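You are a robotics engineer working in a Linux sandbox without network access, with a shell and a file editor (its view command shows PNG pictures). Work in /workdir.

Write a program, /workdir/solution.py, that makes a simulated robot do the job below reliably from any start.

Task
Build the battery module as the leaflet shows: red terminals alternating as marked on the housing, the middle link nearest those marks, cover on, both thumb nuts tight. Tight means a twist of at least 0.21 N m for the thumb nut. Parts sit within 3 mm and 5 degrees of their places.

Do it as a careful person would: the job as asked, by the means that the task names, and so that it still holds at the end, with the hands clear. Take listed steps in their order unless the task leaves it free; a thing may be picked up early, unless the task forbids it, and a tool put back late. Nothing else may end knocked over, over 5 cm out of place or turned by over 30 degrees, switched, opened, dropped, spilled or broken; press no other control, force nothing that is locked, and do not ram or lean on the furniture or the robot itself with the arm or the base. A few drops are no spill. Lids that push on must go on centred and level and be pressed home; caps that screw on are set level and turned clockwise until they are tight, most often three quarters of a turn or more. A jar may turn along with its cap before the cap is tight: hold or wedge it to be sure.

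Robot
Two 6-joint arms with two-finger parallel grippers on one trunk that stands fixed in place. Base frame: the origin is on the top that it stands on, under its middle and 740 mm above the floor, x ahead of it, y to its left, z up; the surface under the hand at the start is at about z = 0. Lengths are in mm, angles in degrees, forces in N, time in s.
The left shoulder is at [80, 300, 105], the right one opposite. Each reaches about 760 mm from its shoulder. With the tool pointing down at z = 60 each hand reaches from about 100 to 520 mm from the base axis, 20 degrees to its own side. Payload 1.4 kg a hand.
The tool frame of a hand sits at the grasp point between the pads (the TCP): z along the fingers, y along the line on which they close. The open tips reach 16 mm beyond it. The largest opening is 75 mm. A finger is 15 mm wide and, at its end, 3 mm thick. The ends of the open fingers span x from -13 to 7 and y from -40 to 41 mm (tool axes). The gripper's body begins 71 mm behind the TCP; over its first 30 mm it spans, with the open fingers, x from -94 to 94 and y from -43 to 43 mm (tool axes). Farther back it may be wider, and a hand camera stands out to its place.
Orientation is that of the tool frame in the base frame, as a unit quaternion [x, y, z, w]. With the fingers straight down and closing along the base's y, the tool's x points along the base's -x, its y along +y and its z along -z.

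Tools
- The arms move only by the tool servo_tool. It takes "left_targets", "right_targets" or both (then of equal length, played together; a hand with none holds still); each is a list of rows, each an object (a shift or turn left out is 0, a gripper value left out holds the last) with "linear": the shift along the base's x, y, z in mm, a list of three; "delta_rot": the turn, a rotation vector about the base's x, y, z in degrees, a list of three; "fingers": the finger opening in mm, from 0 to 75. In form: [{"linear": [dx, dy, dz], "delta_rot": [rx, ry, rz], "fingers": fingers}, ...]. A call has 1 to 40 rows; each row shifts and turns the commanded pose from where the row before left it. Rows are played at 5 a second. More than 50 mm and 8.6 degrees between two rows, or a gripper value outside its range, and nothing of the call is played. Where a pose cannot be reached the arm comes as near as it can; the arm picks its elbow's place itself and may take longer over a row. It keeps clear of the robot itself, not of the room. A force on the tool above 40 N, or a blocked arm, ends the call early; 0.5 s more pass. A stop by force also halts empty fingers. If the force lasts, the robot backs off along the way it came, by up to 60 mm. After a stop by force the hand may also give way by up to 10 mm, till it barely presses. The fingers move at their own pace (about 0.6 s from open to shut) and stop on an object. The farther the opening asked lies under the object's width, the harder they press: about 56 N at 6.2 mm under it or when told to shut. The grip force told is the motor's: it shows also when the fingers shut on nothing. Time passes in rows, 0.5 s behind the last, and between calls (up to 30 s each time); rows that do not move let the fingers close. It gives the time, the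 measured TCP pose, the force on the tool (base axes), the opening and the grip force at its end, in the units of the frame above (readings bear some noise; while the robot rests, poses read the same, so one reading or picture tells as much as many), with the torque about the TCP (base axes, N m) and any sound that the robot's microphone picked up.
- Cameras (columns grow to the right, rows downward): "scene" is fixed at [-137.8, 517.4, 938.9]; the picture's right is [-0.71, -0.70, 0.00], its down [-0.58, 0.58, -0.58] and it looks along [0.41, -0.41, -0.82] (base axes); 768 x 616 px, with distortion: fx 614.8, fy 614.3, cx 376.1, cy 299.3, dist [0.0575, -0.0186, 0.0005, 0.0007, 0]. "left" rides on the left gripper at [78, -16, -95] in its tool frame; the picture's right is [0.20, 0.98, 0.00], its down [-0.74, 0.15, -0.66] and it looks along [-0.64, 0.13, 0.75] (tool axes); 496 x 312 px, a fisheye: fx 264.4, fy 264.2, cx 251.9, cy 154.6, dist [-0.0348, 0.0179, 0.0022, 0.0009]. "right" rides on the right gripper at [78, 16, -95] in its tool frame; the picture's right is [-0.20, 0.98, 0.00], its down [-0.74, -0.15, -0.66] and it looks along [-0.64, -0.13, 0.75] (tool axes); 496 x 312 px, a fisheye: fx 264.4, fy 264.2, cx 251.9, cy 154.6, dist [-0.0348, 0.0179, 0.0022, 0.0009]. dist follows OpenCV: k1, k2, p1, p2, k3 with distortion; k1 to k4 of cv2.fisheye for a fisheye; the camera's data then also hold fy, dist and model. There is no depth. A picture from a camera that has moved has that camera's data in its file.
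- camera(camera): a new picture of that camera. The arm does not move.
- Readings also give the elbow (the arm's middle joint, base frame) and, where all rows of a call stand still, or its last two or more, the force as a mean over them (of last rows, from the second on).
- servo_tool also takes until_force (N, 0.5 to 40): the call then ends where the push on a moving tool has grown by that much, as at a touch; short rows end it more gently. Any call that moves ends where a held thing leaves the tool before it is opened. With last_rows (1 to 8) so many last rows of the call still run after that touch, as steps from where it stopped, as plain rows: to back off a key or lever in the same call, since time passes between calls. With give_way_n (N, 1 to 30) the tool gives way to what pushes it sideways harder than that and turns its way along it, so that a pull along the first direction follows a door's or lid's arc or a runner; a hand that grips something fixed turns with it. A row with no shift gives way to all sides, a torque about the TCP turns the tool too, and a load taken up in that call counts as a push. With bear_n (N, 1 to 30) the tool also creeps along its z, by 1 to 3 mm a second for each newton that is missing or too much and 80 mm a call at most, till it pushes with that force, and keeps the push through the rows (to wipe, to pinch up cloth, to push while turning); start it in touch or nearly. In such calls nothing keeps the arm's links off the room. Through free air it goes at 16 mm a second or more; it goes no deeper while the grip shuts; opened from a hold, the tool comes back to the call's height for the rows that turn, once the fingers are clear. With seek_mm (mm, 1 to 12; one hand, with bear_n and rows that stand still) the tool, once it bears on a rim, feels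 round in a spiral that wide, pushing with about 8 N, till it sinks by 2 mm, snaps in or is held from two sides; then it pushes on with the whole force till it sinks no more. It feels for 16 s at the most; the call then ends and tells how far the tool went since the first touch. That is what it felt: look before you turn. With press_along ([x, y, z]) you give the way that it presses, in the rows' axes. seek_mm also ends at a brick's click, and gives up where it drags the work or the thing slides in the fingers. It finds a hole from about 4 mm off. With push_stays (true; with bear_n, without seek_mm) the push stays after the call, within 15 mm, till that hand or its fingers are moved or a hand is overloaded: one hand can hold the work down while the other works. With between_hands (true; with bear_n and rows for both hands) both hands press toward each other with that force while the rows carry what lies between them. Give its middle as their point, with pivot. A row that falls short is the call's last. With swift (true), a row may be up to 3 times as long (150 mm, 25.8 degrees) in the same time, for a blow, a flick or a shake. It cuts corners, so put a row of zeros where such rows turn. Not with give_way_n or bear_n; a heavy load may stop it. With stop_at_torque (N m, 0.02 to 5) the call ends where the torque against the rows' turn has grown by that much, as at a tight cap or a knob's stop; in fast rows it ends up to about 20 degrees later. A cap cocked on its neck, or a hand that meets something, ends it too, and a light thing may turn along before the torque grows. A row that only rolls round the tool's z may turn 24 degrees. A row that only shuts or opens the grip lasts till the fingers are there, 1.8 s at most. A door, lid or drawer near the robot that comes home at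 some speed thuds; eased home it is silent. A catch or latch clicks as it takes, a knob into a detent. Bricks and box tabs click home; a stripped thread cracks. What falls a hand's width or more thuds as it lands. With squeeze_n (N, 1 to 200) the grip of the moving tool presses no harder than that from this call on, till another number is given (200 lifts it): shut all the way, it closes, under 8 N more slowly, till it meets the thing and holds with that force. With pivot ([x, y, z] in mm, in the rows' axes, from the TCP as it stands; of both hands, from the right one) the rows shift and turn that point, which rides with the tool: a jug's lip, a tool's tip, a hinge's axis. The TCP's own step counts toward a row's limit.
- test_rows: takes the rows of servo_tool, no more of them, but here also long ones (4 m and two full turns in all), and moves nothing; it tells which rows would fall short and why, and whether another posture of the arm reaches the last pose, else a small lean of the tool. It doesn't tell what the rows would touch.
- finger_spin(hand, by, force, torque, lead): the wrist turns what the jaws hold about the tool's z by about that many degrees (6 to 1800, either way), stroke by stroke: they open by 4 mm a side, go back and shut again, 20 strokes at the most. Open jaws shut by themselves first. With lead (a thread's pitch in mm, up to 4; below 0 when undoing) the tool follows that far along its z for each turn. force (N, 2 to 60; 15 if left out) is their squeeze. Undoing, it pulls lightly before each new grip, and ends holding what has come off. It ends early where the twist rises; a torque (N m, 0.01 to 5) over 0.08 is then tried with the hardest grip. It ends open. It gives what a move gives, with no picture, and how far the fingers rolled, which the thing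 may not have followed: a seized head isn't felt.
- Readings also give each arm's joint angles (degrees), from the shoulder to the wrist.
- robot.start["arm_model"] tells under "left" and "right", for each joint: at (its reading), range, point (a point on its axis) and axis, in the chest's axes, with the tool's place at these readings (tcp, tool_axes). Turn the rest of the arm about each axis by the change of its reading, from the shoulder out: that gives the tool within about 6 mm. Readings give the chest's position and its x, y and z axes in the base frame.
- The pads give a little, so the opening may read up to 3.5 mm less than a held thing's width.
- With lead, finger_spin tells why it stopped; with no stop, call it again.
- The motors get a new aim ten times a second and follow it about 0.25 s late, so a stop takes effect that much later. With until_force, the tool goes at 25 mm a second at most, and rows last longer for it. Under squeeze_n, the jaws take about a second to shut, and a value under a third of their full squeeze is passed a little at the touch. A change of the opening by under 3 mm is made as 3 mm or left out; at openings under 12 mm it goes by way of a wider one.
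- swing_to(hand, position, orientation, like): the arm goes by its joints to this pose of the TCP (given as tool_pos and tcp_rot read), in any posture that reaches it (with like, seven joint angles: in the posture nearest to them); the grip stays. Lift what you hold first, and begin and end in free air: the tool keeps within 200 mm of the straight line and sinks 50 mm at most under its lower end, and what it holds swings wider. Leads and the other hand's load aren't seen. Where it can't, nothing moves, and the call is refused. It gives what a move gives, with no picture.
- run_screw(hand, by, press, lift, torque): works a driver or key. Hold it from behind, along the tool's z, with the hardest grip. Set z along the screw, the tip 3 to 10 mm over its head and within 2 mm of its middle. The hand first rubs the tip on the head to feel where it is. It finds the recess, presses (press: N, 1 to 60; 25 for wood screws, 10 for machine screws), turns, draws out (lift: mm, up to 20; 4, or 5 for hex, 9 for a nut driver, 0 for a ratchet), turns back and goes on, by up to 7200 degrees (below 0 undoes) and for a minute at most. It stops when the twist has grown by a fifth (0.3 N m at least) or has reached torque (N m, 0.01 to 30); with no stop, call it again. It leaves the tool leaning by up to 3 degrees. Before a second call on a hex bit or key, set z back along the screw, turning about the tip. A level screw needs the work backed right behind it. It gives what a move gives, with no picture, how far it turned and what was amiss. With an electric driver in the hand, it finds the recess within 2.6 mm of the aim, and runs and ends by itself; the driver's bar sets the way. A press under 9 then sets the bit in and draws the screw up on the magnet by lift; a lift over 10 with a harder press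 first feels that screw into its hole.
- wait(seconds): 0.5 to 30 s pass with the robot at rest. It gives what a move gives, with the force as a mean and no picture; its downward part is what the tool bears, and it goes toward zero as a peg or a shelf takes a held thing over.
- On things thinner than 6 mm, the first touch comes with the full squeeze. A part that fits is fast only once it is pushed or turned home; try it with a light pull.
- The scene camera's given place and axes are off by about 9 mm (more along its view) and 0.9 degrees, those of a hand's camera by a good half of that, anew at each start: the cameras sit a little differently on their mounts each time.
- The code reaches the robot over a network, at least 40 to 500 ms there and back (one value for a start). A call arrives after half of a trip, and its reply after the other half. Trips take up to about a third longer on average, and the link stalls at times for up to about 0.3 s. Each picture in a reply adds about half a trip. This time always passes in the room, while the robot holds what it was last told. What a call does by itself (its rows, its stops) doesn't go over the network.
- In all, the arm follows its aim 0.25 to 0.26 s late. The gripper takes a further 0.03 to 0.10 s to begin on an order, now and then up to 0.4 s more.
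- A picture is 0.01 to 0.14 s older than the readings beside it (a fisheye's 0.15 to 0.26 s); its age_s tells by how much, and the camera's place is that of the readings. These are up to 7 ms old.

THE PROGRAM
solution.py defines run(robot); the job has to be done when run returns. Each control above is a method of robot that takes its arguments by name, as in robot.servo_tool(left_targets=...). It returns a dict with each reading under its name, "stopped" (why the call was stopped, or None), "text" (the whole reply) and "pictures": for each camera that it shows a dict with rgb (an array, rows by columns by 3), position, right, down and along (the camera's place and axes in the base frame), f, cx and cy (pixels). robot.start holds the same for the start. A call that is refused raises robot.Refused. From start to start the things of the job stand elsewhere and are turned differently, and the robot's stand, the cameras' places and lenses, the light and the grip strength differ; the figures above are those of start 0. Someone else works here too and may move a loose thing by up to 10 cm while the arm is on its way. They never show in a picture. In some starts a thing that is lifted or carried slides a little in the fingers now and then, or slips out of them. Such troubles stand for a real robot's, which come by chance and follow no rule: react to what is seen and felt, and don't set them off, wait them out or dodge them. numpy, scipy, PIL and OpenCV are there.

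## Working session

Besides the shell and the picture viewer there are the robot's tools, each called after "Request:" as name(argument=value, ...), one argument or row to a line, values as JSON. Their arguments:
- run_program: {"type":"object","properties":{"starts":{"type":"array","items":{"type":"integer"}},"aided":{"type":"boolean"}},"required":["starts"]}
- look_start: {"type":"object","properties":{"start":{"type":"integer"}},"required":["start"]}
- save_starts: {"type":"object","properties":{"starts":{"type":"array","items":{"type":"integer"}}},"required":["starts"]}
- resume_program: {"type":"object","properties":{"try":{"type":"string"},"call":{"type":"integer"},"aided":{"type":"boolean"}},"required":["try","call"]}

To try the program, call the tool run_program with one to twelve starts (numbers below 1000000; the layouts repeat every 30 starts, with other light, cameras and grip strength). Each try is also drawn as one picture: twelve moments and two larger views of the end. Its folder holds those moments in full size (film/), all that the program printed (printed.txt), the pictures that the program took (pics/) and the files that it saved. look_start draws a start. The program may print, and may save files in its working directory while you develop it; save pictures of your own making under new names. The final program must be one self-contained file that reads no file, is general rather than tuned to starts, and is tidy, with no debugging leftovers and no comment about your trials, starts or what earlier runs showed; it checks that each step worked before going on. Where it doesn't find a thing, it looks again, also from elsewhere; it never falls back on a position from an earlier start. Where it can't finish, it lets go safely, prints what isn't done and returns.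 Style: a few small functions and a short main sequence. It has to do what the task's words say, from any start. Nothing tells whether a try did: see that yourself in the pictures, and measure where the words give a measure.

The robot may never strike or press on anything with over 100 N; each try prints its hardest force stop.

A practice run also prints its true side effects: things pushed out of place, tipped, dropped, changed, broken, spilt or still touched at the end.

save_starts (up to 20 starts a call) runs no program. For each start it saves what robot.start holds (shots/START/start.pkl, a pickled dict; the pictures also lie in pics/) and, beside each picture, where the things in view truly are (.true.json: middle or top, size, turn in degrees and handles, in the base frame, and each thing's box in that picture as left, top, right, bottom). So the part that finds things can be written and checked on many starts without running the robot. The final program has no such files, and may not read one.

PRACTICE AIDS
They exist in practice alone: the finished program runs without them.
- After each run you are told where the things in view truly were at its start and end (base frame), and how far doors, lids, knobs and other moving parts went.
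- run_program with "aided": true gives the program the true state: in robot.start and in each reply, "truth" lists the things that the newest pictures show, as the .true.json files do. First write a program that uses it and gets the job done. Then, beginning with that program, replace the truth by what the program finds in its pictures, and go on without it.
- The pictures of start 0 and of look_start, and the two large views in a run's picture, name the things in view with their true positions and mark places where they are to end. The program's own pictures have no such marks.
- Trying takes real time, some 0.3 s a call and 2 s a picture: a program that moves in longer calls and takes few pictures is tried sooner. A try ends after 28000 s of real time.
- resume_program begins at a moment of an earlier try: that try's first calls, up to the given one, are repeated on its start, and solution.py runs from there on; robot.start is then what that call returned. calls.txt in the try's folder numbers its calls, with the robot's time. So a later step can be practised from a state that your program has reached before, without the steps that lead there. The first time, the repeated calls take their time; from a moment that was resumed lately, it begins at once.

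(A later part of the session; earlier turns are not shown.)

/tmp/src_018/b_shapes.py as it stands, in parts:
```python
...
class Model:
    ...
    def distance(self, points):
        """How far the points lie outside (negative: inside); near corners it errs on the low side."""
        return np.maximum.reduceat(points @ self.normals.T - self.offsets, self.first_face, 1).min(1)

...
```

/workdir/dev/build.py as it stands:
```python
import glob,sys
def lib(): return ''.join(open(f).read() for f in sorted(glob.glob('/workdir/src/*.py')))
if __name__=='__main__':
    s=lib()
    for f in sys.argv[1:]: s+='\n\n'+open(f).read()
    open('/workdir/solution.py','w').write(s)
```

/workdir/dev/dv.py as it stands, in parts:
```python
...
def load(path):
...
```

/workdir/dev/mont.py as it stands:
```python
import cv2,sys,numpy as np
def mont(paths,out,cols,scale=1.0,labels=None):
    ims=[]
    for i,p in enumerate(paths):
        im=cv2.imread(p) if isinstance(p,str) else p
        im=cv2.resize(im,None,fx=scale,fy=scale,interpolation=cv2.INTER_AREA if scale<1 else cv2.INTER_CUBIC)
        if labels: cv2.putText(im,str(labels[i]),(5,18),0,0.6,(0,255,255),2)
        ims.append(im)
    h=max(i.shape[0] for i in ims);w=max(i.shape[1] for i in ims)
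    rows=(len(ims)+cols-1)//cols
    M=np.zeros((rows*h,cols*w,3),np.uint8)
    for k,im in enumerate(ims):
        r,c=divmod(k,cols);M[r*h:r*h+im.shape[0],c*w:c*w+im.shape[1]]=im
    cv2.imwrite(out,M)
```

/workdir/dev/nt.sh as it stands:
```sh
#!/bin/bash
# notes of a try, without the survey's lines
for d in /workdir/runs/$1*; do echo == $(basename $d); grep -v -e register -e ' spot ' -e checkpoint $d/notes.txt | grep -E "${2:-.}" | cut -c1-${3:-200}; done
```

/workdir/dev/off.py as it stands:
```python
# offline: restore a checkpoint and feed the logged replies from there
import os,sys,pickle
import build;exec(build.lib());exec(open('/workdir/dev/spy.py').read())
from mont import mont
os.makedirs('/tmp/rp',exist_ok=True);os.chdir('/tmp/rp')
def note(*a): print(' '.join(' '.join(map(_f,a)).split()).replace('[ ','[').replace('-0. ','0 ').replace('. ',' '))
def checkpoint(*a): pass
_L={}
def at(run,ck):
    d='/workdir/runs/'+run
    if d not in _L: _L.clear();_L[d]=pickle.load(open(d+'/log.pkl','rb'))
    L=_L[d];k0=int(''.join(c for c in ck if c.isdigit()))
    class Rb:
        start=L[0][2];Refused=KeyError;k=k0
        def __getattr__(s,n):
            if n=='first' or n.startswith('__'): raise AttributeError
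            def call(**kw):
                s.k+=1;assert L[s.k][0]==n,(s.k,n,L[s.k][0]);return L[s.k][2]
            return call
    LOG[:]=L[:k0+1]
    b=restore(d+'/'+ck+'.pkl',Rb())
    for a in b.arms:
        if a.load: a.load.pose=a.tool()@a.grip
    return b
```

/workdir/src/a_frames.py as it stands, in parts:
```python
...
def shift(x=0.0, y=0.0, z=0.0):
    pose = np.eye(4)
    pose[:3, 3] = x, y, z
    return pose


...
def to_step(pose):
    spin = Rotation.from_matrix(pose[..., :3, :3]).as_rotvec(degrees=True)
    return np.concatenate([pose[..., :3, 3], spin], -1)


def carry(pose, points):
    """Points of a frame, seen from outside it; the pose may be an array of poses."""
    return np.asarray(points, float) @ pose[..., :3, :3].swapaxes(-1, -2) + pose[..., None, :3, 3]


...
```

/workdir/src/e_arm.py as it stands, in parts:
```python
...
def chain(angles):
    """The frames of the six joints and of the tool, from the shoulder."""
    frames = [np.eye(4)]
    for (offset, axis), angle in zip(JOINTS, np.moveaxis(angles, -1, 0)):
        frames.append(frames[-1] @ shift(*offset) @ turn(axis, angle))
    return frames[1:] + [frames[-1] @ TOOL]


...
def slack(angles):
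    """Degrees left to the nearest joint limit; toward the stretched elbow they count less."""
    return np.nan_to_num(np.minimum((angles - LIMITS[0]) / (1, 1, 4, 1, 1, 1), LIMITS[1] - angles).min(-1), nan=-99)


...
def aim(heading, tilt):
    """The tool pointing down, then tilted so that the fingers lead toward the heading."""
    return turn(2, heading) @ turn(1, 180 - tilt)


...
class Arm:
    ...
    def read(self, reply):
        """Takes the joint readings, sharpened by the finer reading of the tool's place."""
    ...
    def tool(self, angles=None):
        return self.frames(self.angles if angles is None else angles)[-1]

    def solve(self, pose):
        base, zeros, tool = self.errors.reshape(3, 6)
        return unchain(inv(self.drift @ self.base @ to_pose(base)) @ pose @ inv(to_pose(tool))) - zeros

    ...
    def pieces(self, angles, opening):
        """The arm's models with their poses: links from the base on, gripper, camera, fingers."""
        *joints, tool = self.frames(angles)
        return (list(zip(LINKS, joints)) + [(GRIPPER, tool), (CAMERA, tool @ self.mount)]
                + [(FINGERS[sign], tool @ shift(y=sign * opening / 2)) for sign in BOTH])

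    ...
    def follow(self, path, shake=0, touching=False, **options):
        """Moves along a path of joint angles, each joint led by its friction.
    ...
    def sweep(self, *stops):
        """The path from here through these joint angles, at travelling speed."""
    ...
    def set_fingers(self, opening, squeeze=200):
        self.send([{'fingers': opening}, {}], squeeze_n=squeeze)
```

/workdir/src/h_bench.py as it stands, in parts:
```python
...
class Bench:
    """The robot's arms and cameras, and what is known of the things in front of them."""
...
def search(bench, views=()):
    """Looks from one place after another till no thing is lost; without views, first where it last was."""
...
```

```bash
cd /workdir/dev; export OMP_NUM_THREADS=1 OPENBLAS_NUM_THREADS=1; ./nt.sh 023_start80 'MOVE|MISHAP' 150 | tail -12;  ./nt.sh 023_start62 'MOVE|MISHAP' 150 | tail -16; python3 - <<'E'
import pickle
for run in '023_start80','023_start62','020_start89':
    L=pickle.load(open('../runs/%s/log.pkl'%run,'rb'));n=0
    for k,(name,kw,r) in enumerate(L):
        for key in r:
            if 'out of reach' in key and n<5:
                n+=1;s='left' if 'left_targets' in kw else 'right';o='right' if s=='left' else 'left'
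                print(run,k,s,len(kw[s+'_targets']),key,r[key],r[s+'_joint angles'],r[s+'_tool_pos'],'other',r[o+'_joint angles'],r[o+'_tool_pos'])
E
```

```text
[364 c1021 r918] MOVE cover right (19,90,18) 60 0 0 -4.24 [225.1 -197.9 0 0 0 -56.1] [331.5 -94.5 132.5 0 0 -44.5]
[368 c1027 r923] MISHAP a move fell short
[373 c1036 r928] MOVE cover right (19,90,18) 60 0 0 -4.24 [225.1 -197.7 0 0 0 -56 ] [331.5 -94.5 132.5 0 0 -44.5]
[377 c1042 r934] MISHAP a move fell short
[380 c1045 r937] MOVE cover right (19,90,18) 60 0 0 -4.24 [225.4 -198.2 0 0 0 -56 ] [331.5 -94.5 132.5 0 0 -44.5]
[384 c1052 r941] MISHAP a move fell short
[387 c1056 r944] MOVE cover right (19,90,18) 60 0 0 -4.24 [225 -197.7 0 0 0 -56 ] [331.5 -94.5 132.5 0 0 -44.5]
[391 c1062 r948] MISHAP a move fell short
[394 c1066 r950] MOVE cover right (19,90,18) 60 0 0 -4.24 [225.2 -197.8 0 0 0 -56 ] [331.5 -94.5 132.5 0 0 -44.5]
[398 c1072 r954] MISHAP a move fell short
[403 c1080 r959] MOVE cover right (19,90,18) 60 0 0 -4.24 [224.7 -197.4 0 0 0 -55.9] [331.5 -94.5 132.5 0 0 -44.5]
[407 c1087 r964] MISHAP a move fell short
[590 c1711 r1530] MOVE link right (14,0,-18) 60 0 0 -12.06 [149.9 -293.6 0 0 0 103.9] [354.1 -96.7 114 0 0 89.2]
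[594 c1719 r1534] MISHAP a move fell short
[599 c1727 r1542] MOVE link right (14,0,-18) 60 0 0 -12.24 [149.5 -293.5 0 0 0 103.8] [354.1 -96.7 114 0 0 89.2]
[603 c1735 r1546] MISHAP a move fell short
[608 c1743 r1553] MOVE link right (14,0,-18) 60 0 0 -12.34 [149.3 -293.6 0 0 0 103.6] [354.1 -96.7 114 0 0 89.2]
[612 c1751 r1558] MISHAP a move fell short
[617 c1759 r1566] MOVE link right (14,0,-18) 60 0 0 -12.14 [149.7 -294.1 0 0 0 103.5] [354.1 -96.7 114 0 0 89.2]
[621 c1767 r1571] MISHAP a move fell short
[626 c1775 r1578] MOVE link right (14,0,-18) 60 0 0 -12.06 [149.9 -293.9 0 0 0 103.8] [354.1 -96.7 114 0 0 89.2]
[630 c1784 r1584] MISHAP a move fell short
[635 c1792 r1591] MOVE link right (14,0,-18) 60 0 0 -12.15 [150.3 -292.2 0 0 0 103.7] [354.1 -96.7 114 0 0 89.2]
[639 c1800 r1597] MISHAP a move fell short
[644 c1808 r1605] MOVE link right (14,0,-18) 60 0 0 -12.08 [150.2 -293.7 0 0 0 103.4] [354.1 -96.7 114 0 0 89.2]
[648 c1817 r1611] MISHAP a move fell short
[652 c1824 r1617] MOVE link right (14,0,-18) 60 0 0 -12.18 [150 -292.7 0 0 0 103.7] [354.1 -96.7 114 0 0 89.2]
[656 c1832 r1621] MISHAP a move fell short
023_start80 345 right 18 right hand out of reach, approached as far as the arm can row 3 (row 3: the arm would meet the robot's body; short by 7.0 mm and 0.0 degrees) [30.7, -23.4, 0.0, 135.0, 55.0, 89.6, -3.3] [214.0, -210.4, 69.1] other [60.7, -11.9, 0.0, 100.8, 61.2, 83.7, -71.0] [235.8, 33.5, 209.2]
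023_start80 352 right 18 right hand out of reach, approached as far as the arm can row 4 (row 4: the arm would meet the robot's body; short by 12.0 mm and 0.0 degrees) [30.8, -22.3, 0.0, 136.5, 52.0, 89.9, -3.3] [217.9, -208.2, 59.8] other [60.7, -11.8, 0.0, 100.8, 61.2, 83.8, -71.0] [235.9, 33.3, 209.4]
023_start80 355 right 11 right hand out of reach, approached as far as the arm can row 4 (row 4: the arm would meet the robot's body; short by 3.0 mm and 1.0 degrees) [30.0, -20.6, 0.0, 136.5, 51.1, 89.8, -4.0] [221.4, -209.8, 55.1] other [60.7, -11.8, 0.0, 100.8, 61.2, 83.8, -71.0] [235.9, 33.2, 209.4]
023_start80 359 right 18 right hand out of reach, approached as far as the arm can row 3 (row 3: the arm would meet the robot's body; short by 14.0 mm and 0.0 degrees) [28.2, -24.8, 0.0, 135.5, 54.5, 88.9, -5.2] [218.2, -216.0, 70.8] other [60.7, -11.8, 0.0, 100.8, 61.1, 83.8, -71.0] [236.3, 33.0, 209.3]
023_start80 368 right 18 right hand out of reach, approached as far as the arm can row 4 (row 4: the arm would meet the robot's body; short by 14.0 mm and 0.0 degrees) [30.6, -22.6, 0.0, 136.4, 52.4, 89.7, -3.2] [217.0, -209.0, 61.3] other [60.8, -11.8, 0.0, 100.7, 61.1, 83.8, -71.0] [236.4, 32.8, 209.4]
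023_start62 559 right 18 right hand out of reach, approached as far as the arm can row 2 (row 2: the arm would meet the robot's body; short by 3.0 mm and 0.0 degrees) [-42.6, -19.1, 0.0, 136.6, 77.3, 82.2, 29.5] [149.7, -322.6, 76.4] other [58.5, -4.0, 0.0, 93.3, 75.2, 73.9, -62.6] [205.0, 46.4, 190.1]
023_start62 567 right 18 right hand out of reach, approached as far as the arm can row 3 (row 3: the arm would meet the robot's body; short by 12.0 mm and 0.0 degrees) [-40.2, -19.1, 0.0, 137.9, 76.0, 81.4, 33.0] [153.5, -315.4, 71.4] other [58.6, -4.0, 0.0, 93.3, 75.2, 74.0, -62.7] [205.0, 46.5, 190.2]
023_start62 576 right 18 right hand out of reach, approached as far as the arm can row 3 (row 3: the arm would meet the robot's body; short by 8.0 mm and 0.0 degrees) [-39.8, -18.3, 0.0, 139.1, 74.2, 81.1, 33.2] [154.9, -314.4, 64.9] other [58.6, -4.0, 0.0, 93.3, 75.2, 74.0, -62.7] [204.9, 46.9, 190.0]
023_start62 585 right 18 right hand out of reach, approached as far as the arm can row 3 (row 3: the arm would meet the robot's body; short by 10.0 mm and 0.0 degrees) [-40.3, -18.4, 0.0, 138.5, 75.2, 81.6, 32.7] [152.4, -315.9, 67.6] other [58.6, -4.0, 0.0, 93.3, 75.2, 74.0, -62.7] [204.9, 47.0, 190.1]
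023_start62 594 right 18 right hand out of reach, approached as far as the arm can row 3 (row 3: the arm would meet the robot's body; short by 5.0 mm and 0.0 degrees) [-39.8, -18.1, 0.0, 139.3, 74.0, 81.1, 33.0] [154.2, -314.0, 63.7] other [58.6, -4.1, 0.0, 93.3, 75.3, 74.0, -62.7] [204.8, 47.1, 190.2]
020_start89 151 left 2 left hand out of reach, approached as far as the arm can row 1 (row 1: the arm can't take that pose from this posture; short by 0.0 mm and 3.0 degrees) [15.0, 7.6, 0.0, 97.5, 49.8, 74.8, -26.0] [414.0, 179.3, 127.6] other [67.6, 8.0, 0.0, 92.3, 36.6, 104.6, -59.8] [302.8, 82.4, 202.1]
```

```bash
cd /workdir/dev; export OMP_NUM_THREADS=1 OPENBLAS_NUM_THREADS=1; cat > t43.py <<'E'
import off,glob,re
from off import *
from off import _L
names='base upper fore w1 w2 gripper camera f1 f2'.split()
for run,ck,ks in ('023_start80','mis368',(345,352,355,359,368)),('023_start62','mis594',(559,567,576,585,594)):
    b=at(run,ck);L=list(_L.values())[0];arm=b.arms[1];arm.errors*=0;arm.drift=np.eye(4)
    for k in ks:
        arm.read(L[k][2]);P=arm.pieces(arm.angles,arm.opening)
        cam=(arm.tool()@arm.mount)[:3,3]
        d={(names[i],names[j]):P[i][0].distance(carry(inv(P[i][1])@P[j][1],P[j][0].skin)).min() for i in (0,1) for j in range(4,9)}
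        print(k,arm.angles.round(),'cam r,z',norm(cam[:2]-arm.base[:2,3]).round(),cam[2].round(),[(a,round(v)) for a,v in sorted(d.items(),key=lambda x:x[1])[:3]])
E
python3 t43.py; python3 - <<'E'
import pickle
L=pickle.load(open('/workdir/runs/023_start80/log.pkl','rb'));print(L[368][2]['text'])
E
grep -l test_rows /workdir/dev/*.py
```

```text
345 [ 31. -23. 135.  55.  -0.  -3.] cam r,z 85.0 146.0 [(('base', 'camera'), 3), (('upper', 'camera'), 16), (('base', 'gripper'), 93)]
352 [ 31. -22. 136.  52.  -0.  -3.] cam r,z 89.0 136.0 [(('base', 'camera'), 4), (('upper', 'camera'), 15), (('base', 'gripper'), 97)]
355 [ 30. -21. 137.  51.  -0.  -4.] cam r,z 93.0 132.0 [(('base', 'camera'), 8), (('upper', 'camera'), 17), (('upper', 'f2'), 99)]
359 [ 28. -25. 135.  54.  -1.  -5.] cam r,z 84.0 145.0 [(('base', 'camera'), 1), (('upper', 'camera'), 15), (('upper', 'f2'), 93)]
368 [ 31. -23. 136.  52.  -0.  -3.] cam r,z 88.0 137.0 [(('base', 'camera'), 3), (('upper', 'camera'), 15), (('base', 'gripper'), 96)]
559 [-43. -19. 137.  77.  -8.  30.] cam r,z 97.0 196.0 [(('base', 'f1'), 12), (('base', 'gripper'), 17), (('upper', 'f1'), 19)]
567 [-40. -19. 138.  76.  -9.  33.] cam r,z 105.0 191.0 [(('base', 'f1'), 12), (('base', 'gripper'), 16), (('upper', 'f1'), 20)]
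576 [-40. -18. 139.  74.  -9.  33.] cam r,z 106.0 185.0 [(('base', 'f1'), 12), (('base', 'gripper'), 16), (('upper', 'f1'), 21)]
585 [-40. -18. 139.  75.  -8.  33.] cam r,z 104.0 188.0 [(('base', 'f1'), 11), (('base', 'gripper'), 16), (('upper', 'f1'), 19)]
594 [-40. -18. 139.  74.  -9.  33.] cam r,z 105.0 184.0 [(('base', 'f1'), 12), (('base', 'gripper'), 16), (('upper', 'f1'), 22)]
clock: 1027.4
left_tool_pos: [236.4, 32.8, 209.4]
left_tcp_rot: [0.886, 0.382, -0.03, 0.262]
left_contact_force: [-0.6, -1.0, -0.2]
left_moment: [0.04, 0.03, -0.07]
left_grip_width: 65.8
left_grasp_force: 0.1
left_joint angles: [60.8, -11.8, 0.0, 100.7, 61.1, 83.8, -71.0]
left_elbow: [42.9, 330.1, 363.3]
right_tool_pos: [217.0, -209.0, 61.3]
right_tcp_rot: [-0.289, 0.95, 0.031, 0.116]
right_contact_force: [-0.7, 1.0, 2.0]
right_moment: [-0.04, 0.07, -0.03]
right_grip_width: 74.9
right_grasp_force: 0.1
right_joint angles: [30.6, -22.6, 0.0, 136.4, 52.4, 89.7, -3.2]
right_elbow: [-9.9, -341.0, 349.1]
right hand out of reach, approached as far as the arm can: row 4 (row 4: the arm would meet the robot's body; short by 14.0 mm and 0.0 degrees)
right joints allow a turn about the tool's z of: [130.0, -120.0]
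chest position: [0.0, -0.1, 105.1]
chest axes: [[1.0, 0.0, 0.0], [0.0, 1.0, 0.0], [0.0, 0.0, 1.0]]
/workdir/dev/explib.py
```

```bash
cd /workdir/dev; cat > x9.py <<'E'
def run(robot):
    b=Bench(robot);arm=b.arms[1];R=np.random.default_rng(int(robot.start['right_tool_pos'][0]*10));out=[]
    arm.follow(arm.sweep(arm.solve(shift(60+260,-300,170)@aim(0,10))));arm.set_fingers(int(R.choice([75,40])))
    while len(out)<500:
        a=R.uniform((-25,-45,105,140,-35,-115),(25,25,160,220,35,115));a[3]-=a[1]+a[2]
        if slack(a)<2 or not 8<arm.tool(a)[2,3]<130: continue
        P=arm.pieces(a,arm.opening)
        d=np.array([[P[i][0].distance(carry(inv(P[i][1])@P[j][1],P[j][0].skin)).min() for j in range(4,9)] for i in (0,1)])
        if not 0<d.min()<40: continue
        goal=arm.base@chain(a)[-1]
        r=robot.test_rows(right_targets=[{'linear':list(goal[:3,3]-arm.command[:3,3]),'delta_rot':list(to_step(goal@inv(arm.command))[3:])}])
        out.append((a,arm.opening,d,r['text']))
        if len(out)<6: print(a.round(),d.round().tolist(),r['text'])
    pickle.dump(out,open('self.pkl','wb'))
E
python3 build.py spy.py x9.py
```

```text
(no output)
```

Request:
run_program(
  starts=[0,42],
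  aided=true,
)

```text
start 0: the program ran to its end; ended at 79 s after 502 calls; force stops 0; side effects: none; picture: runs/024_start0/film.png
truly, at the start (base frame, mm): small cell middle [134.0, 155.0, 54.0], turned 142.0 degrees; small cell middle [282.0, 525.0, 54.0], turned 6.0 degrees; small cell middle [491.0, 20.0, 54.0], turned -24.0 degrees; small cell middle [347.0, 517.0, 54.0], turned 37.0 degrees; cell separator middle [473.0, -123.0, 55.0], turned -100.0 degrees; cell link middle [175.0, -104.0, 9.0], turned -78.0 degrees; cell separator middle [466.0, -165.0, 55.0], turned -100.0 degrees; cell link middle [218.0, -160.0, 9.0], turned 179.0 degrees; cell separator middle [458.0, -206.0, 55.0], turned -100.0 degrees; cell link middle [266.0, -312.0, 9.0], turned 105.0 degrees; module cover middle [237.0, 210.0, 13.0], turned -79.0 degrees; thumb nut middle [405.0, 307.0, 8.0], turned 102.0 degrees; thumb nut middle [109.0, -101.0, 8.0], turned 172.0 degrees; slotted holder middle [466.0, -165.0, 17.0], turned -100.0 degrees; module housing middle [373.0, 100.0, 77.0], turned -90.0 degrees; leaflet middle [640.0, 11.0, 133.0], turned -90.0 degrees
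truly, at the end (base frame, mm): small cell middle [134.0, 155.0, 54.0], turned 142.0 degrees; small cell middle [282.0, 525.0, 54.0], turned 6.0 degrees; small cell middle [491.0, 20.0, 54.0], turned -24.0 degrees; small cell middle [347.0, 517.0, 54.0], turned 37.0 degrees; cell separator middle [473.0, -123.0, 55.0], turned -100.0 degrees; cell link middle [175.0, -104.0, 9.0], turned -78.0 degrees; cell separator middle [466.0, -165.0, 55.0], turned -100.0 degrees; cell link middle [218.0, -160.0, 9.0], turned 179.0 degrees; cell separator middle [458.0, -206.0, 55.0], turned -100.0 degrees; cell link middle [266.0, -312.0, 9.0], turned 105.0 degrees; module cover middle [237.0, 210.0, 13.0], turned -79.0 degrees; thumb nut middle [405.0, 307.0, 8.0], turned 102.0 degrees; thumb nut middle [109.0, -101.0, 8.0], turned 172.0 degrees; module housing middle [373.0, 100.0, 77.0], turned -90.0 degrees; slotted holder middle [466.0, -165.0, 17.0], turned -100.0 degrees; leaflet middle [640.0, 11.0, 133.0], turned -90.0 degrees
[ 19.  -2. 139.  78. -18.  62.] [[80.0, 37.0, 113.0, 13.0, 90.0], [83.0, 27.0, 72.0, 5.0, 68.0]] every row is in reach
[ -3. -13. 133.  47.  -8.  11.] [[126.0, 127.0, 43.0, 131.0, 156.0], [157.0, 131.0, 38.0, 126.0, 146.0]] every row is in reach
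[ -4.  16. 128.  72.  -9.   1.] [[141.0, 86.0, 34.0, 39.0, 66.0], [132.0, 90.0, 8.0, 69.0, 71.0]] every row is in reach
[-20. -32. 134.  75.  -2. -93.] [[84.0, 38.0, 103.0, 119.0, 20.0], [106.0, 58.0, 85.0, 107.0, 34.0]] every row is in reach
[  2. -43. 144.  42.  27. -41.] [[75.0, 72.0, 33.0, 133.0, 82.0], [119.0, 80.0, 34.0, 128.0, 79.0]] every row is in reach

start 42: the program ran to its end; ended at 78 s after 502 calls; force stops 0; side effects: none; picture: runs/024_start42/film.png
truly, at the start (base frame, mm): small cell middle [488.0, 163.0, 54.0], turned -107.0 degrees; small cell middle [130.0, 131.0, 54.0], turned 176.0 degrees; small cell middle [267.0, 369.0, 54.0], turned -94.0 degrees; small cell middle [274.0, 295.0, 54.0], turned -6.0 degrees; cell separator middle [470.0, -112.0, 55.0], turned -102.0 degrees; cell link middle [270.0, -188.0, 9.0], turned -124.0 degrees; cell separator middle [461.0, -153.0, 55.0], turned -102.0 degrees; cell link middle [363.0, -109.0, 9.0], turned -149.0 degrees; cell separator middle [452.0, -195.0, 55.0], turned -102.0 degrees; cell link middle [193.0, -208.0, 9.0], turned -23.0 degrees; module cover middle [256.0, 27.0, 13.0], turned -90.0 degrees; thumb nut middle [204.0, 401.0, 8.0], turned 3.0 degrees; thumb nut middle [168.0, -11.0, 8.0], turned 64.0 degrees; slotted holder middle [461.0, -153.0, 17.0], turned -102.0 degrees; module housing middle [373.0, 100.0, 77.0], turned -90.0 degrees; leaflet middle [643.0, 100.0, 133.0], turned -93.0 degrees
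truly, at the end (base frame, mm): small cell middle [488.0, 163.0, 54.0], turned -107.0 degrees; small cell middle [130.0, 131.0, 54.0], turned 176.0 degrees; small cell middle [267.0, 369.0, 54.0], turned -94.0 degrees; small cell middle [274.0, 295.0, 54.0], turned -6.0 degrees; cell separator middle [470.0, -112.0, 55.0], turned -102.0 degrees; cell link middle [270.0, -188.0, 9.0], turned -124.0 degrees; cell separator middle [461.0, -153.0, 55.0], turned -102.0 degrees; cell link middle [363.0, -109.0, 9.0], turned -149.0 degrees; cell separator middle [452.0, -195.0, 55.0], turned -102.0 degrees; cell link middle [193.0, -208.0, 9.0], turned -23.0 degrees; module cover middle [256.0, 27.0, 13.0], turned -90.0 degrees; thumb nut middle [204.0, 401.0, 8.0], turned 3.0 degrees; thumb nut middle [168.0, -11.0, 8.0], turned 64.0 degrees; module housing middle [373.0, 100.0, 77.0], turned -90.0 degrees; slotted holder middle [461.0, -153.0, 17.0], turned -102.0 degrees; leaflet middle [643.0, 100.0, 133.0], turned -93.0 degrees
[  5. -32. 151.  57. -27. -64.] [[43.0, 19.0, 21.0, 76.0, 21.0], [56.0, 42.0, 44.0, 97.0, 56.0]] every row is in reach
[  3. -36. 142.  37.   6.   3.] [[88.0, 86.0, 24.0, 127.0, 128.0], [135.0, 116.0, 36.0, 115.0, 119.0]] every row is in reach
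[-22. -42. 150.  56.  18.  57.] [[40.0, 22.0, 53.0, 28.0, 86.0], [67.0, 47.0, 50.0, 69.0, 104.0]] every row is in reach
[ 17. -36. 149.  36.  -3. -37.] [[65.0, 66.0, 33.0, 132.0, 88.0], [104.0, 79.0, 47.0, 112.0, 105.0]] every row is in reach
[ 24. -41. 140.  44.   2.  24.] [[80.0, 80.0, 36.0, 96.0, 122.0], [131.0, 93.0, 30.0, 90.0, 116.0]] every row is in reach
```

```bash
cd /workdir/dev; export OMP_NUM_THREADS=1 OPENBLAS_NUM_THREADS=1; cat > t44.py <<'E'
import pickle,numpy as np,collections,re
np.set_printoptions(precision=0,suppress=True,linewidth=200)
D=pickle.load(open('../runs/024_start0/self.pkl','rb'))+pickle.load(open('../runs/024_start42/self.pkl','rb'))
print(collections.Counter(re.sub(r'[\d.]+','#',x[3])[:110] for x in D).most_common(5),{x[1] for x in D})
bad=np.array(['body' in x[3] for x in D]);d=np.array([x[2].ravel() for x in D])
names=[a+'-'+b for a in('base','upper') for b in('w2','grip','cam','f1','f2')]
for j,n in enumerate(names):
    m=d.argmin(1)==j
    print(n,m.sum(),[(lo,int(bad[m&(d[:,j]>=lo)&(d[:,j]<lo+5)].sum()),int((m&(d[:,j]>=lo)&(d[:,j]<lo+5)).sum())) for lo in range(0,40,5)])
for i in np.flatnonzero(bad)[np.argsort(-d[bad].min(1))][:14]: print(D[i][0],d[i],re.findall(r'short by.{20}',D[i][3]))
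E
python3 t44.py
```

```text
[('every row is in reach', 930), ("right hand would fall short: row # (row #: the arm would meet the robot's body; short by # mm and # degrees; n", 65), ("right hand would fall short: row # (row #: the arm would meet the robot's body; short by # mm and # degrees; a", 3), ('right hand would fall short: row # (row #: joint # at its end (# is at the shoulder); short by # mm and # degr', 2)] {40.0, 74.9}
base-w2 8 [(0, 0, 0), (5, 0, 0), (10, 0, 0), (15, 0, 0), (20, 0, 0), (25, 0, 1), (30, 0, 2), (35, 0, 5)]
base-grip 52 [(0, 1, 1), (5, 1, 3), (10, 0, 8), (15, 0, 7), (20, 0, 7), (25, 0, 8), (30, 0, 5), (35, 0, 13)]
base-cam 187 [(0, 5, 25), (5, 6, 27), (10, 0, 18), (15, 0, 28), (20, 0, 27), (25, 0, 19), (30, 0, 22), (35, 0, 21)]
base-f1 179 [(0, 13, 25), (5, 9, 29), (10, 2, 28), (15, 1, 22), (20, 0, 27), (25, 0, 13), (30, 0, 19), (35, 0, 16)]
base-f2 157 [(0, 13, 20), (5, 5, 21), (10, 2, 20), (15, 0, 25), (20, 0, 24), (25, 0, 21), (30, 0, 15), (35, 0, 11)]
upper-w2 0 [(0, 0, 0), (5, 0, 0), (10, 0, 0), (15, 0, 0), (20, 0, 0), (25, 0, 0), (30, 0, 0), (35, 0, 0)]
upper-grip 5 [(0, 0, 0), (5, 0, 0), (10, 0, 0), (15, 0, 1), (20, 0, 0), (25, 0, 0), (30, 0, 3), (35, 0, 1)]
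upper-cam 343 [(0, 3, 39), (5, 2, 33), (10, 0, 42), (15, 0, 38), (20, 0, 42), (25, 0, 46), (30, 0, 54), (35, 0, 49)]
upper-f1 33 [(0, 1, 3), (5, 3, 4), (10, 1, 3), (15, 0, 0), (20, 0, 6), (25, 0, 5), (30, 0, 5), (35, 0, 7)]
upper-f2 36 [(0, 0, 0), (5, 0, 1), (10, 0, 3), (15, 0, 5), (20, 0, 7), (25, 0, 4), (30, 0, 6), (35, 0, 10)]
[ 17.  -9. 148.  66. -22.  56.] [58. 23. 86. 18. 79. 61. 21. 67. 31. 58.] ['short by 32.0 mm and 7.0 deg']
[ 22.  -8. 153.  60. -29.  61.] [45. 19. 92. 14. 79. 45. 24. 74. 43. 61.] ['short by 52.0 mm and 11.0 de']
[-18.   4. 146.  69.  22. -61.] [65. 21. 81. 64. 11. 64. 19. 56. 60. 23.] ['short by 49.0 mm and 12.0 de']
[  5.  -0. 142.  71. -21.  55.] [ 78.  35. 101.  11.  97.  79.  23.  66.  10.  71.] ['short by 20.0 mm and 6.0 deg']
[-17. -27. 143.  68.  -2. -48.] [55. 14. 20. 65. 10. 82. 24. 17. 61. 33.] ['short by 4.0 mm and 1.0 degr']
[-24.   0. 142.  67.  24.  68.] [83. 28. 61. 10. 52. 84. 34. 44. 26. 90.] ['short by 28.0 mm and 10.0 de']
[ 19. -24. 145.  74. -13.  68.] [42. 14. 88.  9. 68. 64. 16. 73. 14. 56.] ['short by 27.0 mm and 6.0 deg']
[  6. -21. 141.  84.  28. 114.] [44. 15. 95.  9. 61. 67. 20. 74.  9. 56.] ['short by 4.0 mm and 2.0 degr']
[ -5. -32. 142.  71. -30.  14.] [45. 17. 30. 10. 76. 77. 28.  9. 30. 56.] ['short by 4.0 mm and 1.0 degr']
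[-20. -36. 149.  34.   7.  -9.] [ 69.  71.   9. 121. 108. 111.  86.  46. 102. 110.] ['short by 18.0 mm and 3.0 deg']
[ -3. -15. 140.  82.  11. -76.] [57. 17. 86. 56.  8. 77. 21. 65. 56. 10.] ['short by 4.0 mm and 1.0 degr']
[ 23. -32. 155.  53. -33.  99.] [ 37.  23. 136.   8. 103.  46.  39. 107.  48. 101.] ['short by 3.0 mm and 1.0 degr']
[ -4. -30. 144.  68.   8. -98.] [ 48.  28. 115. 108.   8.  76.  36.  83.  93.  34.] ['short by 4.0 mm and 2.0 degr']
[ -4.   0. 145.  66.  22. -58.] [71. 31. 74. 95.  8. 71. 25. 51. 76. 25.] ['short by 20.0 mm and 6.0 deg']
```

```bash
cd /workdir/dev; grep -n "MOVE nut" ../runs/023_start69/notes.txt ../runs/023_start67/notes.txt | cut -c1-170; for r in 62 67 69 80 82 96; do echo $r $(grep -E "MOVE| tap " ../runs/023_start$r/notes.txt | awk '{if($4=="MOVE"){if(k)printf "%s%d ",k,n; k=substr($5,1,2);n=0}else n++} END{printf "%s%d",k,n}'); done
```

```text
../runs/023_start69/notes.txt:265:[396 c1136 r1029] MOVE nut left (15,0,22) 60 0 0 -4.73 [492.4 89.5 0 0 0 0.9] [363.6 305.7 137.5 0 0 32.8]
../runs/023_start69/notes.txt:410:[578 c1590 r1490] MOVE nut left (15,0,26) 60 0 0 -4.97 [136.8 81 0 0 0 2 ] [373.7 100.9 137.5 0 0 62.8]
../runs/023_start69/notes.txt:562:[808 c2333 r2263] MOVE nut left (15,0,26) 60 0 0 -4.97 [259.1 424.8 0 0 0 79.3] [373.7 100.9 137.5 0 0 62.8]
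../runs/023_start69/notes.txt:705:[1045 c3113 r3110] MOVE nut left (15,0,26) 60 0 0 -4.98 [222.6 492.3 0 0 0 93.2] [373.7 100.9 137.5 0 0 62.8]
../runs/023_start69/notes.txt:851:[1277 c3868 r3896] MOVE nut left (15,0,26) 60 0 0 -4.97 [224.5 426.4 0 0 0 112.3] [373.7 100.9 137.5 0 0 62.8]
../runs/023_start67/notes.txt:264:[360 c1205 r1082] MOVE nut left (15,0,30) 60 0 0 -6.17 [378.9 16.7 0 0 0 -1 ] [368.9 107.3 137.5 0 0 29.3]
../runs/023_start67/notes.txt:512:[718 c2426 r2315] MOVE nut left (15,0,6) 60 0 0 -10.88 [457.5 207.6 0 0 0 0.6] [298.6 -1.2 0 0 0 107.4]
../runs/023_start67/notes.txt:521:[738 c2520 r2389] MOVE nut left (15,0,30) 60 0 0 -5.75 [298.6 -1.2 0 0 0 107.4] [371.4 312.3 137.5 0 0 -150.7]
62 se1 se1 se1 ce1 ce1 ce0 ce0 ce1 ce47 li0 li1 li1 li0 li0 li0 li0 li0 li0 li0 li0 li0 li0 li0 li0
67 se1 se1 se1 ce1 ce0 ce1 ce1 ce0 ce1 li1 li1 li1 co1 nu41 nu0 nu5
69 se2 se1 se1 ce1 ce1 ce0 ce1 ce0 ce0 ce1 li1 li1 li1 co2 nu1 nu48 nu48 nu48 nu7
80 se1 se1 se1 ce1 ce1 ce0 ce1 ce0 ce1 li1 li1 li1 co0 co0 co0 co0 co0 co0 co0 co0 co0
82 se1 se1 se1 ce1 ce1 ce1 ce0 ce0 ce1 li1 li1 li1 co8 nu2 nu1
96 se1 se1 se1 ce1 ce0 ce1 ce0 ce1 ce0 ce1 li1 li1 li1 co1 nu1 nu4
```

```bash
cd /workdir/dev; sed -n 410,452p ../runs/023_start69/notes.txt | cut -c1-190; echo; sed -n 264,300p ../runs/023_start67/notes.txt | cut -c1-190; cat t36.py
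```

```text
[578 c1590 r1490] MOVE nut left (15,0,26) 60 0 0 -4.97 [136.8 81 0 0 0 2 ] [373.7 100.9 137.5 0 0 62.8]
[582 c1607 r1500] locate nut 0.50 40 [1.6 1.1 0 0 0 0 ] [0.1 -1.2 0.6 0.2 0 0 ]
[585 c1615 r1504] locate nut 0.49 46 [0.4 -0.7 0 0 0 0 ] [0 0.6 -0.3 -0.1 0 0 ]
[588 c1624 r1509] gripped 26.90 57.70 [-0.1 -0.2 -0.7 0 0 0.1]
[595 c1643 r1530] measure nut 0.62 [(30, 43), (108, 207), (6, 8), (118, 184)] [-0.6 -0.1 -0.3 -0.2 0.1 0 ]
[595 c1643 r1531] measure nut 0.62 [(30, 43), (107, 207), (6, 8), (118, 183)] [-0.6 -0.1 -0.2 -0.2 0.1 0 ]
[595 c1643 r1531] miss [-0.93 -2.88 -4.45 0.48 0.35 0.17] [0.5 -0.2 -0.2 0.3 -0.1 0 ]
[598 c1649 r1538] measure nut 0.64 [(31, 43), (117, 204), (8, 11), (123, 186)] [-0.4 -0.2 0 -0.2 0.3 0 ]
[598 c1649 r1538] measure nut 0.64 [(31, 43), (117, 204), (8, 11), (123, 186)] [-0.4 -0.2 0 -0.2 0.3 0 ]
[598 c1649 r1538] miss [0.73 -0.3 -0.71 0.11 -0.03 0.45] [0.7 -0.3 -0.4 0.3 0 -0.2]
[600 c1658 r1546] tap 0 [0.3 -0.4 15 -0.1 -0.1 0.1] [0 0 0 0 0 -0.]
[601 c1662 r1552] lowered -1 [0.2 0.1 10 -1.5 0.1 -0.1] [-1.6 0.5 1.3]
[605 c1676 r1567] tap 1 [-0.7 -0.8 16.1 0.1 0.1 -0.1] [0 0 0 0 0 -0.]
[606 c1680 r1571] lowered -1 [0.2 1.3 9.8 -1.3 0.2 0 ] [0 0.8 1.9]
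[607 c1684 r1574] tap 2 [0.5 -0.2 15.5 -0.1 0 0 ] [0 0 0 0 0 -0.]
[608 c1687 r1579] lowered -1 [0.8 1.5 10 -1.3 0.2 0.1] [-0.7 -0.1 3.6]
[611 c1698 r1588] tap 3 [-2.1 -0.3 16.6 0 0 0 ] [0 0 0 0 0 -0.]
[612 c1702 r1593] lowered -1 [0.5 2 9.9 -1.4 0 0 ] [-1.2 2.2 3.4]
[615 c1706 r1599] measure nut 0.60 [(27, 37), (110, 205), (6, 11), (123, 189)] [0.7 -1 -0.7 -0.2 -0.1 0 ]
[615 c1706 r1599] measure nut 0.60 [(31, 43), (112, 205), (6, 11), (124, 189)] [0.4 -0.9 -0.6 -0.2 -0.1 0 ]
[615 c1706 r1600] miss [-0.4 -1.93 -1.16 -0.24 -0.49 -0.12] [-0.1 -0.1 0.9 0.1 -0.3 -0.1]
[617 c1715 r1606] tap 4 [2 -1.7 16.4 -0.1 0 0 ] [0 0 0 0 0 -0.]
[618 c1719 r1610] lowered -1 [1.1 2.1 9.7 -1.2 0.1 0.1] [-1.1 0.8 1.5]
[620 c1726 r1617] tap 5 [-0.9 3.1 16.1 0.1 0 -0.2] [0 0 0 0 0 -0.]
[621 c1730 r1622] lowered -1 [0.7 2.9 9.6 -0.9 -0.3 0 ] [0.3 1.1 3.2]
[625 c1744 r1635] tap 6 [-0.2 -1.6 16.1 0.1 0.1 0.1] [0 0 0 0 0 -0.]
[626 c1748 r1640] lowered -1 [0.9 2.3 9.8 -1.1 0.2 0.1] [1.2 -2 4.1]
[627 c1752 r1645] tap 7 [2.6 -0.4 14.6 -0.2 0 0.1] [0 0 0 0 0 -0.]
[628 c1755 r1650] lowered -1 [0.4 1.9 9.4 -1.2 0.1 0.1] [-2.7 2.8 1 ]
[631 c1759 r1656] measure nut 0.61 [(32, 43), (115, 200), (7, 13), (123, 187)] [-0.5 0.1 0.3 -0.2 0.2 0 ]
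[631 c1759 r1656] measure nut 0.61 [(32, 43), (115, 200), (7, 13), (123, 187)] [-0.5 0.1 0.3 -0.2 0.2 0 ]
[631 c1759 r1656] miss [0.79 0.11 0.87 -0.09 0.22 0.06] [0.2 -0.2 0.4 0.2 -0.1 -0.1]
[633 c1768 r1665] tap 8 [-3.3 2.4 16 0.2 0 -0.1] [0 0 0 0 0 -0.]
[634 c1772 r1669] lowered -1 [-0.3 2 10 -1.4 0.2 -0.1] [1.7 -1.2 5.5]
[638 c1786 r1681] tap 9 [0.9 -2.7 17.3 -0.1 0.1 -0.1] [0 0 0 0 0 -0.]
[639 c1790 r1685] lowered -1 [-0.4 2.9 9.9 -1 0.1 -0.2] [2.2 -0.9 4.7]
[642 c1801 r1696] tap 10 [-0.4 2.6 17.6 -0.2 0 -0.1] [0 0 0 0 0 -0.]
[643 c1805 r1700] lowered -1 [0.2 1.5 9.7 -1.3 0.1 0.1] [0.1 0.3 4 ]
[646 c1816 r1711] tap 11 [-2.5 0.1 16.6 -0.1 0 0 ] [0 0 0 0 0 -0.]
[647 c1819 r1715] lowered -1 [1.2 1.6 9.9 -1.3 0 0.2] [1.2 -1.6 5.6]
[650 c1823 r1722] measure nut 0.68 [(29, 40), (114, 200), (11, 11), (120, 186)] [-0.1 0 0.1 0 -0.1 0 ]
[650 c1823 r1723] measure nut 0.68 [(29, 40), (114, 200), (11, 11), (120, 186)] [-0.1 0 0.1 0 -0.1 0 ]
[650 c1823 r1723] miss [0.39 -1.46 1.22 -0.13 -0.13 0.1 ] [0.1 -0.2 0.6 -0.1 0 0 ]

[360 c1205 r1082] MOVE nut left (15,0,30) 60 0 0 -6.17 [378.9 16.7 0 0 0 -1 ] [368.9 107.3 137.5 0 0 29.3]
[364 c1240 r1102] locate nut 0.54 37 [0.8 -0.7 0 0 0 0 ] [0.1 -1.2 0.4 0.1 0 0 ]
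[366 c1246 r1110] locate nut 0.62 46 [-0.7 -1.8 0 0 0 0 ] [0 -0.1 0 0 0 0 ]
[369 c1257 r1117] gripped 25.20 60.10 [-1.1 0.2 0.8 0 0 0 ]
[376 c1285 r1147] measure nut 0.52 [(22, 35), (140, 231), (3, 5), (117, 149)] [-1.6 0.1 0.5 0 0.3 0 ]
[376 c1285 r1148] measure nut 0.49 [(20, 34), (143, 231), (3, 5), (117, 149)] [-1.7 0.2 0.6 0 0.4 0 ]
[376 c1285 r1148] miss [-1.66 0.4 -0.12 0.17 0.74 0.14] [1 -0.4 -1.2 0 0.3 0 ]
[380 c1304 r1164] tap 0 [-0.2 0.6 16.5 -0.1 0 0 ] [0 0 0 0 0 -0.]
[381 c1308 r1169] lowered -1 [-0.4 0.6 10.8 -1 -0.6 -0.2] [0.2 -0.6 5.4]
[385 c1324 r1186] tap 1 [0.5 0.4 16.1 0.1 0.1 0.1] [0 0 0 0 0 -0.]
[386 c1328 r1190] lowered -1 [-1 1.5 11 -1.1 -0.5 0 ] [-0.6 -0.2 3.6]
[390 c1344 r1202] tap 2 [-0.6 0.2 17 -0.2 0 -0.1] [0 0 0 0 0 -0.]
[391 c1348 r1207] lowered -1 [0.3 1.3 10.8 -1.3 -0.7 0.1] [-0.2 -0.8 5.1]
[393 c1356 r1216] tap 3 [-1.5 0 15.7 0.1 0 0 ] [0 0 0 0 0 -0.]
[394 c1360 r1222] lowered -1 [-0.5 1.7 10.8 -0.9 -0.6 0 ] [0.9 -0.3 4.5]
[397 c1364 r1230] measure nut 0.60 [(24, 34), (146, 223), (7, 9), (118, 152)] [-0.3 -0.1 0.1 0 0.6 0 ]
[397 c1364 r1230] measure nut 0.60 [(24, 34), (144, 222), (7, 9), (118, 152)] [-0.3 -0.1 0.1 0 0.6 0 ]
[397 c1364 r1231] miss [-0.29 -0.81 1.45 -0.31 0.22 0.16] [0.9 -0.4 -1.2 0 0.6 -0.1]
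[399 c1376 r1237] tap 4 [2.5 -0.5 15 0.3 0.1 0.1] [0 0 0 0 0 -0.]
[400 c1380 r1241] lowered -1 [0.7 0.7 11 -1.2 -0.6 0.1] [1.2 -1.7 6.7]
[402 c1388 r1247] tap 5 [-2.4 1.9 16.4 0 0.1 0 ] [0 0 0 0 0 -0.]
[403 c1392 r1251] lowered -1 [0.1 1.7 10.9 -1.1 -0.7 0.1] [0.1 -0.7 4.3]
[405 c1400 r1257] tap 6 [0.1 -0.8 15.8 0.2 -0.1 0.1] [0 0 0 0 0 -0.]
[406 c1404 r1262] lowered -1 [-0.6 2.4 10.7 -0.8 -0.5 -0.2] [-0.2 -0.7 2.9]
[407 c1408 r1266] tap 7 [2.6 0.7 17 -0.2 -0.1 0.1] [0 0 0 0 0 -0.]
[408 c1412 r1269] lowered -1 [-0.8 2.7 10.7 -0.9 -0.5 0 ] [-1.3 0.8 3.8]
[411 c1416 r1276] measure nut 0.49 [(22, 37), (143, 221), (5, 9), (119, 153)] [-0.5 -0.1 -0.3 -0.1 -1.1 0 ]
[411 c1416 r1277] measure nut 0.52 [(23, 37), (141, 221), (6, 9), (116, 153)] [-0.3 0 -0.3 -0.2 -1.1 0 ]
[411 c1416 r1277] miss [0.86 0.85 -0.42 0.03 -1.69 -0.01] [2 -0.5 -1.5 -0.2 -1.1 0.1]
[414 c1431 r1289] tap 8 [-3 0.6 16.4 0 0.1 0.2] [0 0 0 0 0 -0.]
[415 c1435 r1294] lowered -1 [0.1 0.6 10.6 -1.2 -0.6 0.1] [-1.9 1.5 2.1]
[418 c1447 r1304] tap 9 [3.4 -1.8 15.9 0.1 0.1 -0.1] [0 0 0 0 0 -0.]
[419 c1451 r1309] lowered -1 [-0.5 1.5 10.5 -1 -0.6 0 ] [-0.2 -0.4 1.3]
[422 c1463 r1319] tap 10 [-1.7 2.5 16.4 0 0 -0.1] [0 0 0 0 0 -0.]
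[423 c1467 r1324] lowered -1 [-0.7 1 10.7 -1.1 -0.5 -0.2] [-2.7 2.5 1.1]
[425 c1475 r1333] tap 11 [-2.1 -0.9 15 0.3 0.1 0 ] [0 0 0 0 0 -0.]
[426 c1479 r1336] lowered -1 [-0.8 2.5 10.6 -0.8 -0.5 0 ] [-1.8 1.1 2.1]
import pickle,sys,numpy as np,re
run=sys.argv[1];a,b=int(sys.argv[2]),int(sys.argv[3])
L=pickle.load(open('/workdir/runs/%s/log.pkl'%run,'rb'))
for k in range(a,b):
    n,kw,r=L[k]
    if n=='camera' and 'truth' in r:
        h=[t for t in r['truth'] if 'housing' in t['name']]
        if k==a or '-v' in sys.argv: print(r['truth'][0])
        if not h: continue
        h=h[0];y=np.radians(h['yaw']);R=np.array([[np.cos(y),np.sin(y)],[-np.sin(y),np.cos(y)]])
        print(k,kw['camera'],[(t['name'][-5:],(R@(np.array(t['centre'])-h['centre'])[:2]).round(1).tolist(),t['centre'][2],round(t['yaw']-h['yaw'],1)) for t in r['truth'] if (t['centre'][2]>80 and 'cell' in t['name'][-5:] or 'cover' in t['name'] and t['centre'][2]>50)])
```

```bash
cd /workdir/dev; export OMP_NUM_THREADS=1 OPENBLAS_NUM_THREADS=1; cat > t45.py <<'E'
import re,glob,numpy as np
for f in sorted(glob.glob('/workdir/runs/0[12][0-9]_start*/notes.txt')):
    if not re.search('019|020|023',f): continue
    L=open(f).read().split('\n');on=False;out=[]
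    for l in L:
        if ' MOVE ' in l:
            on=' MOVE nut' in l
            if on: out.append('\n   |')
        m=re.search(r'lowered (\S+) \[(\S+) (\S+) (\S+)',l)
        if on and m and len(' '.join(out).split('|')[-1])<170: out.append(('%s(%s,%s)'%(m[4],m[2],m[3]) if m[1]=='-1' else '^'+m[4]))
    print(f.split('/')[3],' '.join(out))
E
python3 t45.py
```

```text
019_start32 
   | 10.5(0.2,1.8) 10.4(-0.5,1.4) 10.3(0.3,0.8) 5.4(0.4,0.4) ^6.3 ^5.7 
   | 
   |
019_start42 
   | 10.2(-0.7,-0.1) 10.1(-0.5,-0.1) 5.8(-0.3,0.6) ^7.3 ^6.6 
   | 10.2(2.2,0.4) 10.1(0.3,-0.1) 9.7(0.5,-0.2) 5.1(-0.6,0) ^6.6 ^5.6
019_start44 
   | 5.8(-0.3,-0.4) ^6.3 ^5.7 
   | 5.7(0.9,0.7) ^6.3 ^5.7
020_start66 
   | 11(1.1,1.2) 11.1(1,0.6) 11(0.7,0.8) 10.8(-0.2,1.7) 5.8(0.9,1.1) 11.7(0.4,0.1) 11.6(2.1,0.1) 11.5(1.9,0.4) 11.7(0.3,1)
020_start68 
   | 10.8(0,0.3) 7.9(0.8,0.4) ^6.3 ^6 
   | 10.7(-1.1,0.9) 5.9(-0.6,0.1) ^5.8 ^5.4
020_start89 
023_start62 
023_start67 
   | 10.8(-0.4,0.6) 11(-1,1.5) 10.8(0.3,1.3) 10.8(-0.5,1.7) 11(0.7,0.7) 10.9(0.1,1.7) 10.7(-0.6,2.4) 10.7(-0.8,2.7) 10.6(0.1,0.6) 10.5(-0.5,1.5) 10.7(-0.7,1) 10.6(-0.8,2.5) 10.4(-0.5,0.9) 
   | ^1.8 
   | 10.4(0,-1.1) 10.8(1.3,-0.9) 10.5(1.5,-0.8) 10.5(1.7,-1.7) 5.6(0.5,-0.4) ^5.7 ^5.3
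023_start69 
   | 6.1(0,0.6) ^7.1 ^6.7 
   | 10(0.2,0.1) 9.8(0.2,1.3) 10(0.8,1.5) 9.9(0.5,2) 9.7(1.1,2.1) 9.6(0.7,2.9) 9.8(0.9,2.3) 9.4(0.4,1.9) 10(-0.3,2) 9.9(-0.4,2.9) 9.7(0.2,1.5) 9.9(1.2,1.6) 10.3(0.5,2.1) 10.2(0.5,1.7) 
   | 10.2(0.3,1.3) 10(0.5,2.1) 10.1(0,2.5) 10.1(0.7,2.7) 10.2(0.2,1.3) 10.3(0.3,1.1) 10.4(0,1.6) 10.3(0.9,2.6) 10.2(0.7,2.9) 10.5(0.4,2.1) 10.2(0.5,2) 10.3(0.6,1) 10.2(0.1,1.9) 
   | 10.3(0,1.4) 10.2(1.1,3.4) 10.1(0.3,3) 10.2(-0.6,1.6) 10.3(0.6,1.6) 10.2(0.2,1.3) 10.5(0.9,1.7) 10.5(0.8,2.9) 10(0.8,1.6) 10(1.2,1.5) 9.9(0.2,2.8) 10.1(0.6,2.6) 9.8(-0.2,2.5) 
   | 9.9(-0.5,1) 9.6(0.6,2.3) 9.5(0.7,1.3) 9.8(0.4,1.1) 10.1(-0.1,1.4) 9.9(0.9,3) 5.4(-0.9,0) ^6.7 ^6.1
023_start80 
023_start82 
   | 10(-1.3,0.7) 5.5(-1,-1.1) ^6.5 ^5.9 
   | 5.6(0.5,1.2) ^6.3 ^5.7
023_start96 
   | 7.8(1.3,0.4) ^6.5 ^6.3 
   | 10(2.9,0) 10.1(2.7,0.7) 9.9(2.1,0.1) 4.6(0.5,0.6) ^4.8 ^4.4
```

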